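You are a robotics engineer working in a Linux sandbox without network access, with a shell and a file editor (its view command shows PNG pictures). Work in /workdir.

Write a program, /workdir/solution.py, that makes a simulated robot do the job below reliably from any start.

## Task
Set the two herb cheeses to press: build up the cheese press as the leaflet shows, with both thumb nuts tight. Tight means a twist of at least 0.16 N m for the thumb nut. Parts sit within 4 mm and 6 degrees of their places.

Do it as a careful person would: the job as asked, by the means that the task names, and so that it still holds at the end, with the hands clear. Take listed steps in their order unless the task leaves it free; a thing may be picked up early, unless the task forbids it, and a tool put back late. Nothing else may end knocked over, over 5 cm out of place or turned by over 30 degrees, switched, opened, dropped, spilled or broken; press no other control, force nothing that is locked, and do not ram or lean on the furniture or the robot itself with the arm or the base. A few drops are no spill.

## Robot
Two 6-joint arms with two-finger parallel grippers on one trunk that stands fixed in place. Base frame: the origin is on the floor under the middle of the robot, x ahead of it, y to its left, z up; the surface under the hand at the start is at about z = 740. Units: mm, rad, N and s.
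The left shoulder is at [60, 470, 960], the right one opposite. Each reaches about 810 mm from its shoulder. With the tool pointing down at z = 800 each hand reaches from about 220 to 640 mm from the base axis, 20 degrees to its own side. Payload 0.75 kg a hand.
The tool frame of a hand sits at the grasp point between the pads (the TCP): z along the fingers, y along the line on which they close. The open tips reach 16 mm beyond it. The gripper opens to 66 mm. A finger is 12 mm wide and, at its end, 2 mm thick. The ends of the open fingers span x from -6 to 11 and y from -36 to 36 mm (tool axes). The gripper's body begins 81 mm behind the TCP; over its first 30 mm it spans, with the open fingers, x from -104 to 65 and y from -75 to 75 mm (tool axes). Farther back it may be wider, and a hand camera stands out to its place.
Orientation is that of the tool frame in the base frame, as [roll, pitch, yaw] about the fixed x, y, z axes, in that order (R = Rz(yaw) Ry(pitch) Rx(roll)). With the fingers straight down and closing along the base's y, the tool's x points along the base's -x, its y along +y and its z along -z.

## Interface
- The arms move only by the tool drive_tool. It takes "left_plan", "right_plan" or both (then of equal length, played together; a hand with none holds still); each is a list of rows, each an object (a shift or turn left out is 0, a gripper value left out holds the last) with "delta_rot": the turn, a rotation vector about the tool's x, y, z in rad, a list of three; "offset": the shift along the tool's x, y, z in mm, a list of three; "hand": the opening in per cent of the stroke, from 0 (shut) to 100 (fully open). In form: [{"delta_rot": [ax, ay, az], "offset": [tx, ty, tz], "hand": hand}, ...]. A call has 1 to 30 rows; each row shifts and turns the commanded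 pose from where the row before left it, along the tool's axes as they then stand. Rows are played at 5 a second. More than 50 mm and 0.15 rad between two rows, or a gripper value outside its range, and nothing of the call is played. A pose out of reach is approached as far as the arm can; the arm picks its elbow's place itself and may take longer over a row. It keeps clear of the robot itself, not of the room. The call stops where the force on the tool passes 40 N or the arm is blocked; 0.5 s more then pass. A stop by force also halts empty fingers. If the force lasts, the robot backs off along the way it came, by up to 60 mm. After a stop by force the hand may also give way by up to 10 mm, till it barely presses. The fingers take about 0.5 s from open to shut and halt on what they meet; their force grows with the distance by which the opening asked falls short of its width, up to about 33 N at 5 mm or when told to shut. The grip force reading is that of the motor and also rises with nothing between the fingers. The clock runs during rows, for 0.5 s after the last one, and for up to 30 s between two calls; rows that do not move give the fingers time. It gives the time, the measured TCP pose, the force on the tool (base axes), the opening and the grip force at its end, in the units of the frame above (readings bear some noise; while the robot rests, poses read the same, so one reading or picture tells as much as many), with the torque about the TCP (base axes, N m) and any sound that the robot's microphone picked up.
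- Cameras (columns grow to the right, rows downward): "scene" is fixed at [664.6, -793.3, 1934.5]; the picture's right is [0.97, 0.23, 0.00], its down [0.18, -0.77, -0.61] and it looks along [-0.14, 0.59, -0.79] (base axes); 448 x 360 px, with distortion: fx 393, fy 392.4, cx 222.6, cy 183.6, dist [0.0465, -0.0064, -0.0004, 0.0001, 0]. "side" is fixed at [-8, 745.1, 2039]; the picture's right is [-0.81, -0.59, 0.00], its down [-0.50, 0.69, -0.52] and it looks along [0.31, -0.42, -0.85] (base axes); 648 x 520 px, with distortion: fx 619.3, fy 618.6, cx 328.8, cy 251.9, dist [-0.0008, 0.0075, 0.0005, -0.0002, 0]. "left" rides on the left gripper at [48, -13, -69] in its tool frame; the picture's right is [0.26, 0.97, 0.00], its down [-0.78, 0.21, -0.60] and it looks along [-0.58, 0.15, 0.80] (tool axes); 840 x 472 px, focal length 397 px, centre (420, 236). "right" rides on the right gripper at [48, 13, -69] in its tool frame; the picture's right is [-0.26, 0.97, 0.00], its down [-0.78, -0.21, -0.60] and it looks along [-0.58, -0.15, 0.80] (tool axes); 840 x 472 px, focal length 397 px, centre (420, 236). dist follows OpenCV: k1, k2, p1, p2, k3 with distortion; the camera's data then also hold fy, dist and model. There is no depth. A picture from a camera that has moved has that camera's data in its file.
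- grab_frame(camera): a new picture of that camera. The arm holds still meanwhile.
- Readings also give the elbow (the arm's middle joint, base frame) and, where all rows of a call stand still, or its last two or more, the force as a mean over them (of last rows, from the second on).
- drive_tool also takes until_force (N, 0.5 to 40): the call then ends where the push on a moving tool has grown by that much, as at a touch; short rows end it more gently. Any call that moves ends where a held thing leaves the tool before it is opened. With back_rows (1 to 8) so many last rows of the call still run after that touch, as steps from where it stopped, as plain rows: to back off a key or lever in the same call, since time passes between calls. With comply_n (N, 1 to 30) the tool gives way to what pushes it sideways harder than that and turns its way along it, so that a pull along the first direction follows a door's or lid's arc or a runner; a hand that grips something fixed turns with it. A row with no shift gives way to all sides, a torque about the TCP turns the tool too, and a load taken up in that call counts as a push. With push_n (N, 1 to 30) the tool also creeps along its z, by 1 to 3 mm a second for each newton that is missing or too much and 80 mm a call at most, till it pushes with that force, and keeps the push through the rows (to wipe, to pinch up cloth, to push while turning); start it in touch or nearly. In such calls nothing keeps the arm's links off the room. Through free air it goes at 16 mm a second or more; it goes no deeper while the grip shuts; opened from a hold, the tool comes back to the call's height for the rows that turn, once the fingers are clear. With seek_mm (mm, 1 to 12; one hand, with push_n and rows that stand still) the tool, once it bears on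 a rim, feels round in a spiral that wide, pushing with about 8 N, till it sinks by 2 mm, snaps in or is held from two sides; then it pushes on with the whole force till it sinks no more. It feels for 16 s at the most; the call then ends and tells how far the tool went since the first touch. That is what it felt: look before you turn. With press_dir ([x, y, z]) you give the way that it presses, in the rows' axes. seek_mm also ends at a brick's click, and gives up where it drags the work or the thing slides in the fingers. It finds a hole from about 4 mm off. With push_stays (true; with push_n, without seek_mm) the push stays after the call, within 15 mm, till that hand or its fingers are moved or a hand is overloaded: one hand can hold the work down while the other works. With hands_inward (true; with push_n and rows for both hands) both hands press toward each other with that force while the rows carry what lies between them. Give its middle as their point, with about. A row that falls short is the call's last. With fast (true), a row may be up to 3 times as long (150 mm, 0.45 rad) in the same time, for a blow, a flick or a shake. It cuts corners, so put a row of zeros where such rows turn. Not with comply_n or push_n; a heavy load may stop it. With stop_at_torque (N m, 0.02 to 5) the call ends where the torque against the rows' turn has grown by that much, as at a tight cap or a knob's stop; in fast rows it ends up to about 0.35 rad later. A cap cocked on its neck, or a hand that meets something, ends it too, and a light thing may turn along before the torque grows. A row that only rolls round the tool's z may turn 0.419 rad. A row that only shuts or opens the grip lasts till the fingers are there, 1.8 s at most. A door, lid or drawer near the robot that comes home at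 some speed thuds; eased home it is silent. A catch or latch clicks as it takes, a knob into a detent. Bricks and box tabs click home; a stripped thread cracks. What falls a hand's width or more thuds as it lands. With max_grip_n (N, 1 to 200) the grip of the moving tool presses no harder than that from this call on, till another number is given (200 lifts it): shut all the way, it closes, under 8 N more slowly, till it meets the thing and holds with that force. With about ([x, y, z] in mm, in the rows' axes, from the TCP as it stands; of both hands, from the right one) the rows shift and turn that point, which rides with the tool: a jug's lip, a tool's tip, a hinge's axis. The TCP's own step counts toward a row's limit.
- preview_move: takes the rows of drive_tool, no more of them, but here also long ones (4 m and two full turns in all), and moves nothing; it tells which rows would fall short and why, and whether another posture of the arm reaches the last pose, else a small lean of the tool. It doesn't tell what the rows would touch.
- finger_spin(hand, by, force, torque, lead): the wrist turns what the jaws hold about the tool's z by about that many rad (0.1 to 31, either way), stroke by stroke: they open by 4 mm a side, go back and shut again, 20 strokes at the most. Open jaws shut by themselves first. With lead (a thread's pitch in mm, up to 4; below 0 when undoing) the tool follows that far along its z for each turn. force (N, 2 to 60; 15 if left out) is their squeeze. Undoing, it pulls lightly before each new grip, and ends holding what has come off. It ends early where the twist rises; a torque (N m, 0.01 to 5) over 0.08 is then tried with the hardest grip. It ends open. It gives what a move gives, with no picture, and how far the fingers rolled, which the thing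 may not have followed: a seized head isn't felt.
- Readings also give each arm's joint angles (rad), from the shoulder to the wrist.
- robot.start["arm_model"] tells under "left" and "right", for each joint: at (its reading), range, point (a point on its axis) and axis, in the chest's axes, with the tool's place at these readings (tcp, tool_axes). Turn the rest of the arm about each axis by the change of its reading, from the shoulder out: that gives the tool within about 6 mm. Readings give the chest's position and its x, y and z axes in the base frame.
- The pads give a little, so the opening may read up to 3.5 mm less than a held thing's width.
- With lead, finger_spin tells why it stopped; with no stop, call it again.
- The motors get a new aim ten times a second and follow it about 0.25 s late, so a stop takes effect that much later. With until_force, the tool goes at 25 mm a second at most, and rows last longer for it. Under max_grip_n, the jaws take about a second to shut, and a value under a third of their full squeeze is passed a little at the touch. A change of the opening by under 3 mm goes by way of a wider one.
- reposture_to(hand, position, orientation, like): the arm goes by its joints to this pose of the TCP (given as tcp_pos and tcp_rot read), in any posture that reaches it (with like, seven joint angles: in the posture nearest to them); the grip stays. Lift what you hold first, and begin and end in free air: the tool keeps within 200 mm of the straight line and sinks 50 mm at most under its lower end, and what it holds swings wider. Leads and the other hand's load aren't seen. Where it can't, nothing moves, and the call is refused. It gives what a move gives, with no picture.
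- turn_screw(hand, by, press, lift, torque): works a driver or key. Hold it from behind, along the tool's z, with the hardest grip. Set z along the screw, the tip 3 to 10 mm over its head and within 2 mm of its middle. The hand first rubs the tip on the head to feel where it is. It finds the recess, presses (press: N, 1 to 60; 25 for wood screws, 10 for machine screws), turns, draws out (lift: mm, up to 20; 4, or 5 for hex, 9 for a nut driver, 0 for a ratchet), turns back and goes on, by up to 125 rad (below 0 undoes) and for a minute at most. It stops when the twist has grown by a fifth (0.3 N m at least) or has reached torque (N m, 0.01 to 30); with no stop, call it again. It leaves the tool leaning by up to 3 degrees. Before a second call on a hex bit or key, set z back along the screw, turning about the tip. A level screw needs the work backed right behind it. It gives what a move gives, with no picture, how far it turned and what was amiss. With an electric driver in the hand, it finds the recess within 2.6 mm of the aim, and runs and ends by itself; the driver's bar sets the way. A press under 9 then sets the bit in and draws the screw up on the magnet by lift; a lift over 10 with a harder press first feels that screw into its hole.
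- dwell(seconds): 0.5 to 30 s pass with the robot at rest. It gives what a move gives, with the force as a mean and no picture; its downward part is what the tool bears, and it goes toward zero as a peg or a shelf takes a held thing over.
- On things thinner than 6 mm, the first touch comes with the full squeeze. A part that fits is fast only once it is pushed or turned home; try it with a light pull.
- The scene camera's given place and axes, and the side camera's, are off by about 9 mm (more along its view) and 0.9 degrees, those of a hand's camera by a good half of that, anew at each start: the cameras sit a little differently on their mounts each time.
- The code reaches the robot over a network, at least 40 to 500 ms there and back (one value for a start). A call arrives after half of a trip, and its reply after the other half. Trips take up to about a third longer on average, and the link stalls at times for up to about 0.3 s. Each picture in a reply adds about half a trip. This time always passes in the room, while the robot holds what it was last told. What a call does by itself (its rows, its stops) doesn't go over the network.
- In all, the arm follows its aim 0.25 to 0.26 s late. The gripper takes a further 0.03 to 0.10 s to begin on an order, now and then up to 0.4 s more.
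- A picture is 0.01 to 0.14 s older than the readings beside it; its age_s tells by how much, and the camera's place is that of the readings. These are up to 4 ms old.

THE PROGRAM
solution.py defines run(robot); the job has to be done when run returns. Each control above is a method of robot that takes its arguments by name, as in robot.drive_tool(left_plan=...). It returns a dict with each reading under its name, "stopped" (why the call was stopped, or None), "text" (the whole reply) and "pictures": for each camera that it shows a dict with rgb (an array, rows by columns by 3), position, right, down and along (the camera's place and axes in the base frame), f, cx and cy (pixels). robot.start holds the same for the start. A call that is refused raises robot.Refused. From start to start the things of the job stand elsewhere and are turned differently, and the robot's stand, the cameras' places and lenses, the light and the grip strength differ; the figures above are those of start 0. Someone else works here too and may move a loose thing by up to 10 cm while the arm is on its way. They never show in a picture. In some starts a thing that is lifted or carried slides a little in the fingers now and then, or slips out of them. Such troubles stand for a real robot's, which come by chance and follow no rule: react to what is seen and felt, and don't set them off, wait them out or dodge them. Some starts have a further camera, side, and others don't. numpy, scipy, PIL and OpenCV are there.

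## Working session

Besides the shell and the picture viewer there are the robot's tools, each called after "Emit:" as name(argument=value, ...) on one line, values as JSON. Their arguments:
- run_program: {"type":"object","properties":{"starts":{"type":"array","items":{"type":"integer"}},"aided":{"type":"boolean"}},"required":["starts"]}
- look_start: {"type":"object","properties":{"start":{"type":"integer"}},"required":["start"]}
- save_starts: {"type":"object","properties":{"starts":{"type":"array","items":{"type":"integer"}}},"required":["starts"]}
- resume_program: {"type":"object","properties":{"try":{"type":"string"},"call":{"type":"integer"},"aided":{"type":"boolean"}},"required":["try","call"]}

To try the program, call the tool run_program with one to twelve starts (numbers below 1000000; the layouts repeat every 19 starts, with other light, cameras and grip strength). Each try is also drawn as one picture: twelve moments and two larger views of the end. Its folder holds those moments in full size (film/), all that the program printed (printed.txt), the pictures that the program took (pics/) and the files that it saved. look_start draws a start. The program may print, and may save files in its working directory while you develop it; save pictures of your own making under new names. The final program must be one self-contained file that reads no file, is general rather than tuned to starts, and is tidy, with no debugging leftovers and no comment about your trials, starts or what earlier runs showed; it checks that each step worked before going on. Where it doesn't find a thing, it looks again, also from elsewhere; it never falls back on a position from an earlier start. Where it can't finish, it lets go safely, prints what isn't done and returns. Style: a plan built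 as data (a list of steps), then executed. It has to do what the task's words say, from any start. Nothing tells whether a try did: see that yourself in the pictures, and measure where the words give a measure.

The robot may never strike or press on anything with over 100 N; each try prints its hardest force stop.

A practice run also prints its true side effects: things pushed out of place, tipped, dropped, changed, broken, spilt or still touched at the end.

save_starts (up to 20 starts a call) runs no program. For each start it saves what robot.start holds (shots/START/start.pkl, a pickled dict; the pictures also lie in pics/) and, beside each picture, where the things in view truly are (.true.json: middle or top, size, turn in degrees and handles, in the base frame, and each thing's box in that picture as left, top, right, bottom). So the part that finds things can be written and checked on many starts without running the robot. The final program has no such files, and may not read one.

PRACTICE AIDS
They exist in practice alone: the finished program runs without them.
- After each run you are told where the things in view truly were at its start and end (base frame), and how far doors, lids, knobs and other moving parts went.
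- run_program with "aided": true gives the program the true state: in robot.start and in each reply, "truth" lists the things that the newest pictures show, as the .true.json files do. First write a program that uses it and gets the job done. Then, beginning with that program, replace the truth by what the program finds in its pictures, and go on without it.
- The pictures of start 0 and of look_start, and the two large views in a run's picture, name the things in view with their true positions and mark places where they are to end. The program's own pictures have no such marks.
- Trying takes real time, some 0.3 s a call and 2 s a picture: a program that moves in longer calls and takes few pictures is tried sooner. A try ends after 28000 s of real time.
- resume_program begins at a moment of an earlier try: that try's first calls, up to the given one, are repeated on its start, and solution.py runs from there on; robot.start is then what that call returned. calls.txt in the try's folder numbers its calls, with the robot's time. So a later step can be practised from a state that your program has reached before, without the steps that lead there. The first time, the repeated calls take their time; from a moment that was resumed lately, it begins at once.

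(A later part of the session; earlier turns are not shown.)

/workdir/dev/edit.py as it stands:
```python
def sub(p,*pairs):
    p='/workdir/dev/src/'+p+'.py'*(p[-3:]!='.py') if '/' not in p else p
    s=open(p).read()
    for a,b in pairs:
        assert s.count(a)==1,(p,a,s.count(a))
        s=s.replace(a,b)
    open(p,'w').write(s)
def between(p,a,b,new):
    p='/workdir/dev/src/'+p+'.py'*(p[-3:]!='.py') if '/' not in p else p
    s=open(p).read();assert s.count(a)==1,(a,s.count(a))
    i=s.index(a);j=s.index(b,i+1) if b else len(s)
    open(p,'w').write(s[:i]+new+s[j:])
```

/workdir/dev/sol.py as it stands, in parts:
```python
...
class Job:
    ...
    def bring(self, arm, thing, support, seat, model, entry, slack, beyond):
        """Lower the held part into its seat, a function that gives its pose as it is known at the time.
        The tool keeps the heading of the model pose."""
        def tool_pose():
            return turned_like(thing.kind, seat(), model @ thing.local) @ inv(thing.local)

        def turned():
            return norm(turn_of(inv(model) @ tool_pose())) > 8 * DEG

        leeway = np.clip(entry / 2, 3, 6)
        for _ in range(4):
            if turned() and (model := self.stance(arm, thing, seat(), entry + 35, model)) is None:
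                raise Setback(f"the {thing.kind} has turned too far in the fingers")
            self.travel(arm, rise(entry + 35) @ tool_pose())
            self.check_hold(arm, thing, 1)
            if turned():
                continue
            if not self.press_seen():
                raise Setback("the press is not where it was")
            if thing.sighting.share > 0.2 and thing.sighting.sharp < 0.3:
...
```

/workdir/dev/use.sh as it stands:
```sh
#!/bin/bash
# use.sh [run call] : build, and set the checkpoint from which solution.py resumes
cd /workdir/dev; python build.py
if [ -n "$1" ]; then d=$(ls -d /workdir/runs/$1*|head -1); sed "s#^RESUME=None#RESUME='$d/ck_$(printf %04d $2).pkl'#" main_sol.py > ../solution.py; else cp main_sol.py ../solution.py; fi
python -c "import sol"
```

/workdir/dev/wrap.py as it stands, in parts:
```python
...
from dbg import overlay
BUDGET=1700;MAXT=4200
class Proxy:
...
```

View /workdir/view/a.png

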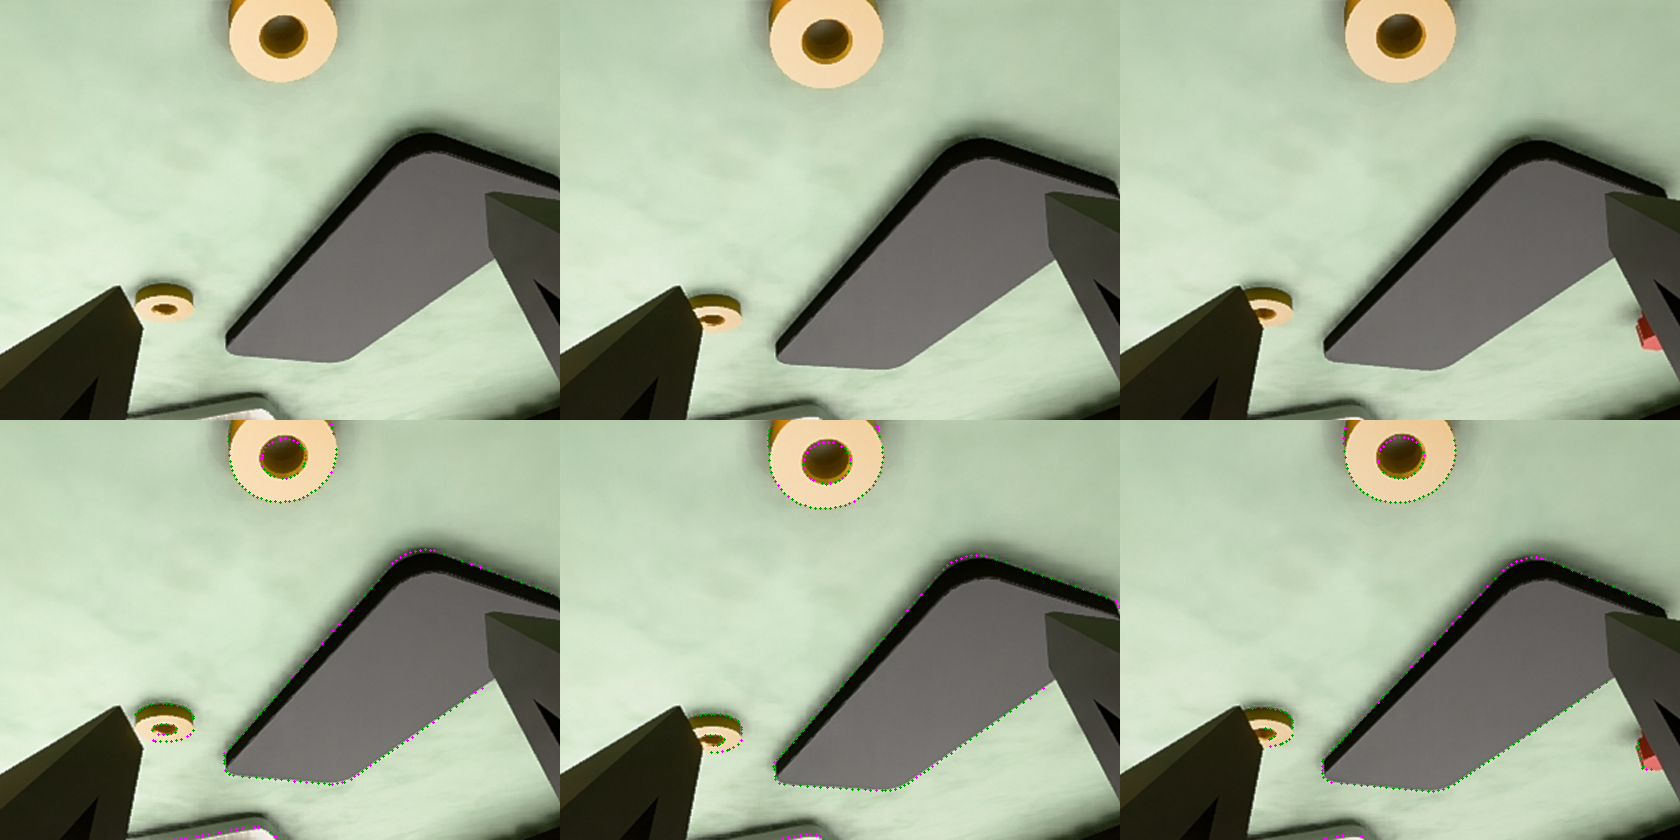

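```bash
cd /workdir/runs; f(){ grep -v -E " (lower|lift|guess|slide|stroke|wring|hover|down) " | cut -c1-190 | sed 's/inhand.*//'; }; echo == 49; awk '/step name=fit the first follower/,/step name=make room/' 037_start49/trace.txt | f; echo == 52; awk '/step name=fit the tray/,/step name=fit the grid/' 037_start52/trace.txt | f;  echo == 53; awk '/step name=fit the bar/,/step name=fit the first spring/' 037_start53/trace.txt | f
```

```text
== 49
436 step name=fit the first follower t=775.40 cpu=129.57 wall=865.35
436 plan arm=right cost=3.81 direct=True tilt=0.00 slant=(0 0 0) at=[532.84 -548.71 739.97] lie=0.12
456 shut opening=24.40
460 truth kind=follower err=[-0.10 -0.10 0.22] yaw=0.00 tilt=(1.00 1.34) 
460 held sighting=(0.61 0.81 1.00 1.00 40.20) at=[5.20 -0.21 34.87] axis=[0.01 0.01 -1.00] press=(1.93 0.79 0.88 0.85 103.95)
465 truth kind=follower err=[-0.30 0.52 1.15] yaw=0.00 tilt=(1.00 0.53) 
465 held sighting=(0.60 0.79 1.00 0.88 37.60) at=[5.25 -0.19 34.85] axis=[0.01 0.01 -1.00] press=(1.53 0.72 0.89 0.82 88.20)
474 truth kind=follower err=[0.56 0.94 0.48] yaw=0.00 tilt=(1.00 1.69) 
474 held sighting=(0.50 0.51 0.96 0.90 6.00) at=[6.73 -0.30 34.28] axis=[-0.02 0.01 -1.00] press=(1.53 0.58 0.81 0.68 33.85)
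474 placed short=-0.25 error=[-0.45 3.91 0.41] tilt=1.69
477 truth kind=follower err=[-0.40 -0.07 0.38] yaw=0.00 tilt=(2.00 2.90) 
477 held sighting=(0.60 0.84 1.00 0.99 42.60) at=[4.83 -0.17 34.94] axis=[0.03 0.01 -1.00] press=(1.88 0.46 0.89 0.83 38.25)
481 truth kind=follower err=[-0.13 0.10 0.47] yaw=0.00 tilt=(1.00 0.14) 
481 held sighting=(0.60 0.82 1.00 0.90 40.60) at=[4.90 -0.15 34.88] axis=[0.02 0.01 -1.00] press=(1.59 0.55 0.79 0.69 26.50)
491 truth kind=follower err=[0.89 0.80 0.91] yaw=0.00 tilt=(1.00 1.98) 
491 held sighting=(0.61 0.52 0.96 0.79 7.80) at=[6.17 -0.07 34.70] axis=[-0.01 0.00 -1.00] press=(1.60 0.58 0.90 0.79 58.15)
491 placed short=-0.32 error=[0.10 0.29 0.07] tilt=1.98
504 seat sighting=(1.93 0.70 1.00 0.92 75.40) error=[0.15 -0.93 0.46] home=[-42.57 -1.10 72.09]
504 step name=fit the second follower t=865.30 cpu=143.22 wall=955.23
504 plan arm=right cost=5.30 direct=True tilt=22.00 slant=(0 0 0) at=[488.11 11.42 739.69] lie=0.05
522 shut opening=24.60
525 truth kind=follower err=[-1.13 -0.47 0.78] yaw=0.00 tilt=(1.00 2.57) 
525 held sighting=(0.59 0.67 1.00 1.00 26.00) at=[6.02 -0.11 32.30] axis=[-0.35 -0.00 -0.94] press=(0.38 0.31 0.75 0.75 -6.80)
525 SETBACK why=the press is not where it was
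527 truth kind=follower err=[-0.90 0.15 -0.34] yaw=0.00 tilt=(0.00 0.36) 
527 held sighting=(0.59 0.68 1.00 1.00 27.00) at=[6.33 -0.05 32.27] axis=[-0.38 -0.01 -0.93] press=(0.00 0.00 0.00 0.00 0.00)
535 set level=True
540 plan arm=left cost=5.76 direct=True tilt=22.00 slant=(0 0 0) at=[497.21 6.03 739.97] lie=0.04
559 shut opening=24.50
562 truth kind=follower err=[-0.54 0.66 1.27] yaw=0.00 tilt=(0.00 1.00) 
562 held sighting=(0.61 0.73 1.00 1.00 32.80) at=[8.78 0.11 35.93] axis=[-0.34 -0.00 -0.94] press=(1.14 0.69 0.92 0.91 60.65)
567 truth kind=follower err=[-0.27 0.57 1.03] yaw=0.00 tilt=(1.00 0.37) 
567 held sighting=(0.61 0.77 1.00 0.93 35.80) at=[8.75 0.11 36.03] axis=[-0.34 -0.00 -0.94] press=(1.61 0.53 0.89 0.89 30.40)
573 jiggle force=[0.50 -2.80 4.20]
576 truth kind=follower err=[-0.51 0.22 1.26] yaw=0.00 tilt=(2.00 2.60) 
576 held sighting=(0.61 0.77 1.00 0.87 36.20) at=[7.90 0.05 36.21] axis=[-0.31 0.00 -0.95] press=(1.86 0.54 0.84 0.84 35.75)
576 placed short=8.16 error=[-3.34 -5.37 8.61] tilt=2.60
579 truth kind=follower err=[-0.51 0.44 0.77] yaw=0.00 tilt=(1.00 0.23) 
579 held sighting=(0.61 0.76 1.00 1.00 35.20) at=[7.84 0.02 36.02] axis=[-0.30 0.00 -0.95] press=(1.48 0.66 0.93 0.93 63.60)
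584 truth kind=follower err=[-0.53 0.26 1.38] yaw=0.00 tilt=(1.00 0.46) 
584 held sighting=(0.61 0.76 1.00 0.93 35.20) at=[7.96 0.02 35.97] axis=[-0.31 0.00 -0.95] press=(1.96 0.58 0.91 0.91 61.45)
593 truth kind=follower err=[0.03 0.70 0.85] yaw=0.00 tilt=(1.00 0.56) 
593 held sighting=(0.52 0.80 1.00 0.82 32.80) at=[8.46 -0.07 35.55] axis=[-0.32 0.00 -0.95] press=(1.49 0.69 0.94 0.94 85.10)
593 placed short=-0.53 error=[-0.36 -1.36 -0.02] tilt=0.56
604 seat sighting=(1.62 0.91 1.00 0.92 107.20) error=[0.18 -0.58 -0.10] home=[43.24 -0.18 71.55]
604 step name=make room for the last parts t=1010.60 cpu=160.50 wall=1087.45
== 52
48 step name=fit the tray t=130.20 cpu=18.57 wall=113.21
48 plan arm=left cost=10.21 direct=True tilt=12.00 slant=(0 0 0) at=[341.71 221.19 740.00] lie=0.14
67 shut opening=2.20
71 truth kind=tray err=[0.16 1.47 1.16] yaw=0.65 tilt=(9.00 8.27) 
71 held sighting=(0.08 0.67 1.00 1.00 9.15) at=[6.83 44.64 23.75] axis=[-0.34 -0.01 -0.94] press=(0.07 0.93 1.00 1.00 8.00)
71 SETBACK why=the tray has turned too far in the fingers
74 truth kind=tray err=[-1.04 -1.01 1.71] yaw=0.09 tilt=(8.00 7.14) 
74 held sighting=(0.09 0.84 1.00 1.00 14.00) at=[6.65 44.53 23.32] axis=[-0.33 -0.02 -0.94] press=(0.00 0.00 0.00 0.00 0.00)
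83 set level=True
88 plan arm=right cost=10.48 direct=True tilt=12.00 slant=(0 0 0) at=[318.92 70.68 740.04] lie=0.31
109 shut opening=2.30
111 STOPPED why=stopped in row 28 (right hand): the held thing left the tool; the commanded pose is now th
111 SOUND l=heard: thud
111 SETBACK why=the right arm stopped short (stopped in row 28 (right hand): the held thing left the tool; the commanded pose is now the measured one)
112 STOPPED why=stopped in row 1 (right hand): the held thing left the tool; the commanded pose is now the
112 SETBACK why=the right arm stopped short (stopped in row 1 (right hand): the held thing left the tool; the commanded pose is now the measured one)
124 examined spot=[500.18 -17.52 753.32] found=[499.40 -17.56 763.82] axis=[-0.01 0.00 1.00]
124 step name=fit the grid t=273.60 cpu=48.10 wall=276.54
== 53
459 step name=fit the bar t=842.40 cpu=175.97 wall=1079.77
459 plan arm=right cost=20.88 direct=False tilt=-31.00 slant=(9 0 -12) at=[738.06 -383.50 740.01] lie=0.13
480 shut opening=31.90
484 truth kind=bar err=[0.34 2.16 -0.69] yaw=0.27 tilt=(3.00 1.18) 
484 held sighting=(0.20 0.90 1.00 1.00 20.60) at=[14.83 -0.76 30.64] axis=[0.53 0.00 -0.85] press=(0.36 0.61 0.75 0.55 1.20)
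492 set level=True
497 plan arm=right cost=17.19 direct=True tilt=-38.00 slant=(0 0 0) at=[592.66 -26.76 740.21] lie=0.10
516 shut opening=31.00
521 truth kind=bar err=[0.03 -0.14 0.25] yaw=-0.39 tilt=(1.00 0.85) 
521 held sighting=(0.19 0.77 0.97 0.97 13.40) at=[14.36 -0.07 29.95] axis=[0.60 -0.01 -0.80] press=(0.69 0.69 0.88 0.88 34.50)
523 truth kind=bar err=[-0.69 -0.56 0.52] yaw=-0.01 tilt=(1.00 0.62) 
523 held sighting=(0.18 0.84 0.97 0.97 15.80) at=[14.36 -0.08 29.97] axis=[0.60 -0.01 -0.80] press=(0.69 0.65 0.87 0.87 28.50)
539 jiggle force=[0.40 -0.20 -2.10]
544 truth kind=bar err=[-0.79 0.02 0.49] yaw=-0.30 tilt=(1.00 0.41) 
544 held sighting=(0.18 0.84 1.00 1.00 16.80) at=[14.23 -0.05 30.14] axis=[0.61 -0.01 -0.80] press=(0.74 0.69 0.96 0.95 48.50)
554 jiggle force=[0.40 0.40 4.70]
555 truth kind=bar err=[-0.26 0.24 -0.07] yaw=-0.28 tilt=(1.00 1.01) 
555 held sighting=(0.19 0.87 0.95 0.95 16.40) at=[14.17 -0.10 30.18] axis=[0.61 -0.01 -0.79] press=(0.76 0.70 0.95 0.95 49.25)
562 jiggle force=[-0.30 -2.20 -0.80]
566 truth kind=bar err=[-0.34 -0.07 0.24] yaw=-0.36 tilt=(1.00 0.66) 
566 held sighting=(0.18 0.84 1.00 1.00 16.80) at=[14.12 -0.24 30.29] axis=[0.61 -0.01 -0.79] press=(0.74 0.64 0.95 0.95 37.25)
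566 placed short=6.34 error=[-0.07 -1.11 6.26] tilt=0.66
569 truth kind=bar err=[-0.26 -0.36 0.23] yaw=-0.11 tilt=(2.00 1.22) 
569 held sighting=(0.19 0.85 0.97 0.97 16.40) at=[14.06 -0.28 30.21] axis=[0.62 -0.01 -0.79] press=(0.65 0.65 0.88 0.88 29.20)
573 truth kind=bar err=[-0.61 -0.46 -0.43] yaw=0.44 tilt=(1.00 0.32) 
573 held sighting=(0.18 0.89 1.00 1.00 18.80) at=[14.03 -0.29 30.24] axis=[0.62 -0.01 -0.79] press=(0.73 0.63 0.87 0.87 27.40)
586 jiggle force=[1.00 1.90 -1.10]
588 truth kind=bar err=[-1.20 -0.13 0.61] yaw=-0.19 tilt=(5.00 4.51) 
588 held sighting=(0.18 0.95 1.00 1.00 20.80) at=[12.66 -0.38 31.27] axis=[0.69 -0.01 -0.73] press=(0.70 0.67 0.92 0.91 39.95)
596 jiggle force=[1.50 0.90 0.80]
604 jiggle force=[-1.40 -5.90 0.80]
606 truth kind=bar err=[-1.25 -0.16 0.70] yaw=0.03 tilt=(2.00 1.54) 
606 held sighting=(0.19 0.97 1.00 0.97 21.80) at=[12.15 -0.32 31.54] axis=[0.71 -0.01 -0.71] press=(0.84 0.68 0.83 0.82 29.90)
612 jiggle force=[1.40 0.40 -0.30]
618 truth kind=bar err=[-0.87 0.36 -0.21] yaw=0.03 tilt=(1.00 0.41) 
618 held sighting=(0.18 0.92 1.00 1.00 19.80) at=[12.05 -0.33 31.68] axis=[0.71 -0.01 -0.70] press=(0.89 0.73 0.80 0.80 35.40)
618 placed short=10.80 error=[-0.73 -0.82 10.71] tilt=0.41
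621 truth kind=bar err=[-0.91 0.07 -0.18] yaw=-0.04 tilt=(5.00 4.54) 
621 held sighting=(0.18 0.94 1.00 1.00 19.60) at=[10.76 -0.33 32.27] axis=[0.76 -0.01 -0.65] press=(0.42 0.71 0.82 0.81 19.70)
621 SETBACK why=the bar has turned too far in the fingers
625 truth kind=bar err=[-0.39 -0.21 0.37] yaw=0.03 tilt=(12.00 11.49) 
625 held sighting=(0.18 0.97 1.00 1.00 20.60) at=[10.58 -0.31 32.38] axis=[0.77 -0.01 -0.64] press=(0.38 0.61 0.84 0.67 7.70)
633 set level=False
638 plan arm=right cost=19.12 direct=True tilt=-38.00 slant=(0 0 0) at=[590.70 -30.96 740.27] lie=0.07
657 shut opening=31.20
662 truth kind=bar err=[0.62 -0.34 -0.40] yaw=0.02 tilt=(1.00 0.56) 
662 held sighting=(0.19 0.85 1.00 1.00 17.40) at=[15.00 0.28 30.21] axis=[0.60 0.00 -0.80] press=(0.67 0.66 0.88 0.87 27.45)
665 truth kind=bar err=[0.31 0.29 0.03] yaw=-0.14 tilt=(1.00 0.58) 
665 held sighting=(0.19 0.85 1.00 0.97 18.00) at=[15.02 0.25 30.25] axis=[0.60 0.00 -0.80] press=(0.66 0.62 0.91 0.91 28.60)
683 jiggle force=[-1.30 -3.50 -1.30]
687 jiggle force=[-0.70 -4.30 -1.60]
692 jiggle force=[-1.10 -0.90 1.10]
695 truth kind=bar err=[-0.74 -0.09 0.63] yaw=-0.37 tilt=(4.00 3.92) 
695 held sighting=(0.19 0.97 1.00 1.00 22.40) at=[13.89 0.04 31.15] axis=[0.65 0.00 -0.76] press=(0.73 0.71 0.91 0.91 42.05)
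695 placed short=5.23 error=[-0.01 -1.24 3.89] tilt=3.92
703 seat sighting=(1.44 0.84 1.00 0.93 122.45) error=[0.36 -0.94 0.02] home=[0.36 -0.94 112.02]
703 step name=fit the first spring t=1214.40 cpu=213.47 wall=1427.87
```

```bash
cd /workdir/dev; cat > /tmp/e.py <<'EOF'
import sys
sys.path.insert(0,'/workdir/dev')
from edit import *
sub('g_job',('''        leeway = np.clip(entry / 2, 3, 6)
        for _ in range(4):
''','''        for leeway in np.clip(entry / 2, 3, (6, 9, 12, 12)):
'''))
EOF
python /tmp/e.py; python -c "
import numpy as np;print(np.clip(69/2,3,(6,9,12,12)),np.clip(3/2,3,(6,9,12,12)))"; sed -i 's/^BUDGET=1700;MAXT=4200/BUDGET=2400;MAXT=5000/' wrap.py; ./use.sh; sed -i 's/#EXTRA/wrap.inject(robot,0.28)/' ../solution.py; cat ../solution.py; df -h /workdir | tail -1; du -sh ../runs
```

```text
[ 6.  9. 12. 12.] [3. 3. 3. 3.]
import sys
sys.path.insert(0,'/workdir/dev')
import wrap,sol,traceback
RESUME=None
def run(robot):
    P=wrap.setup(robot,RESUME)
    wrap.inject(robot,0.28)
    try: sol.run(P)
    except BaseException:
        traceback.print_exc(file=sys.stdout);wrap.dump(wrap.JOB,'fail.pkl')
/dev/vda        252G   16G   66G  20% /
14G	../runs
```

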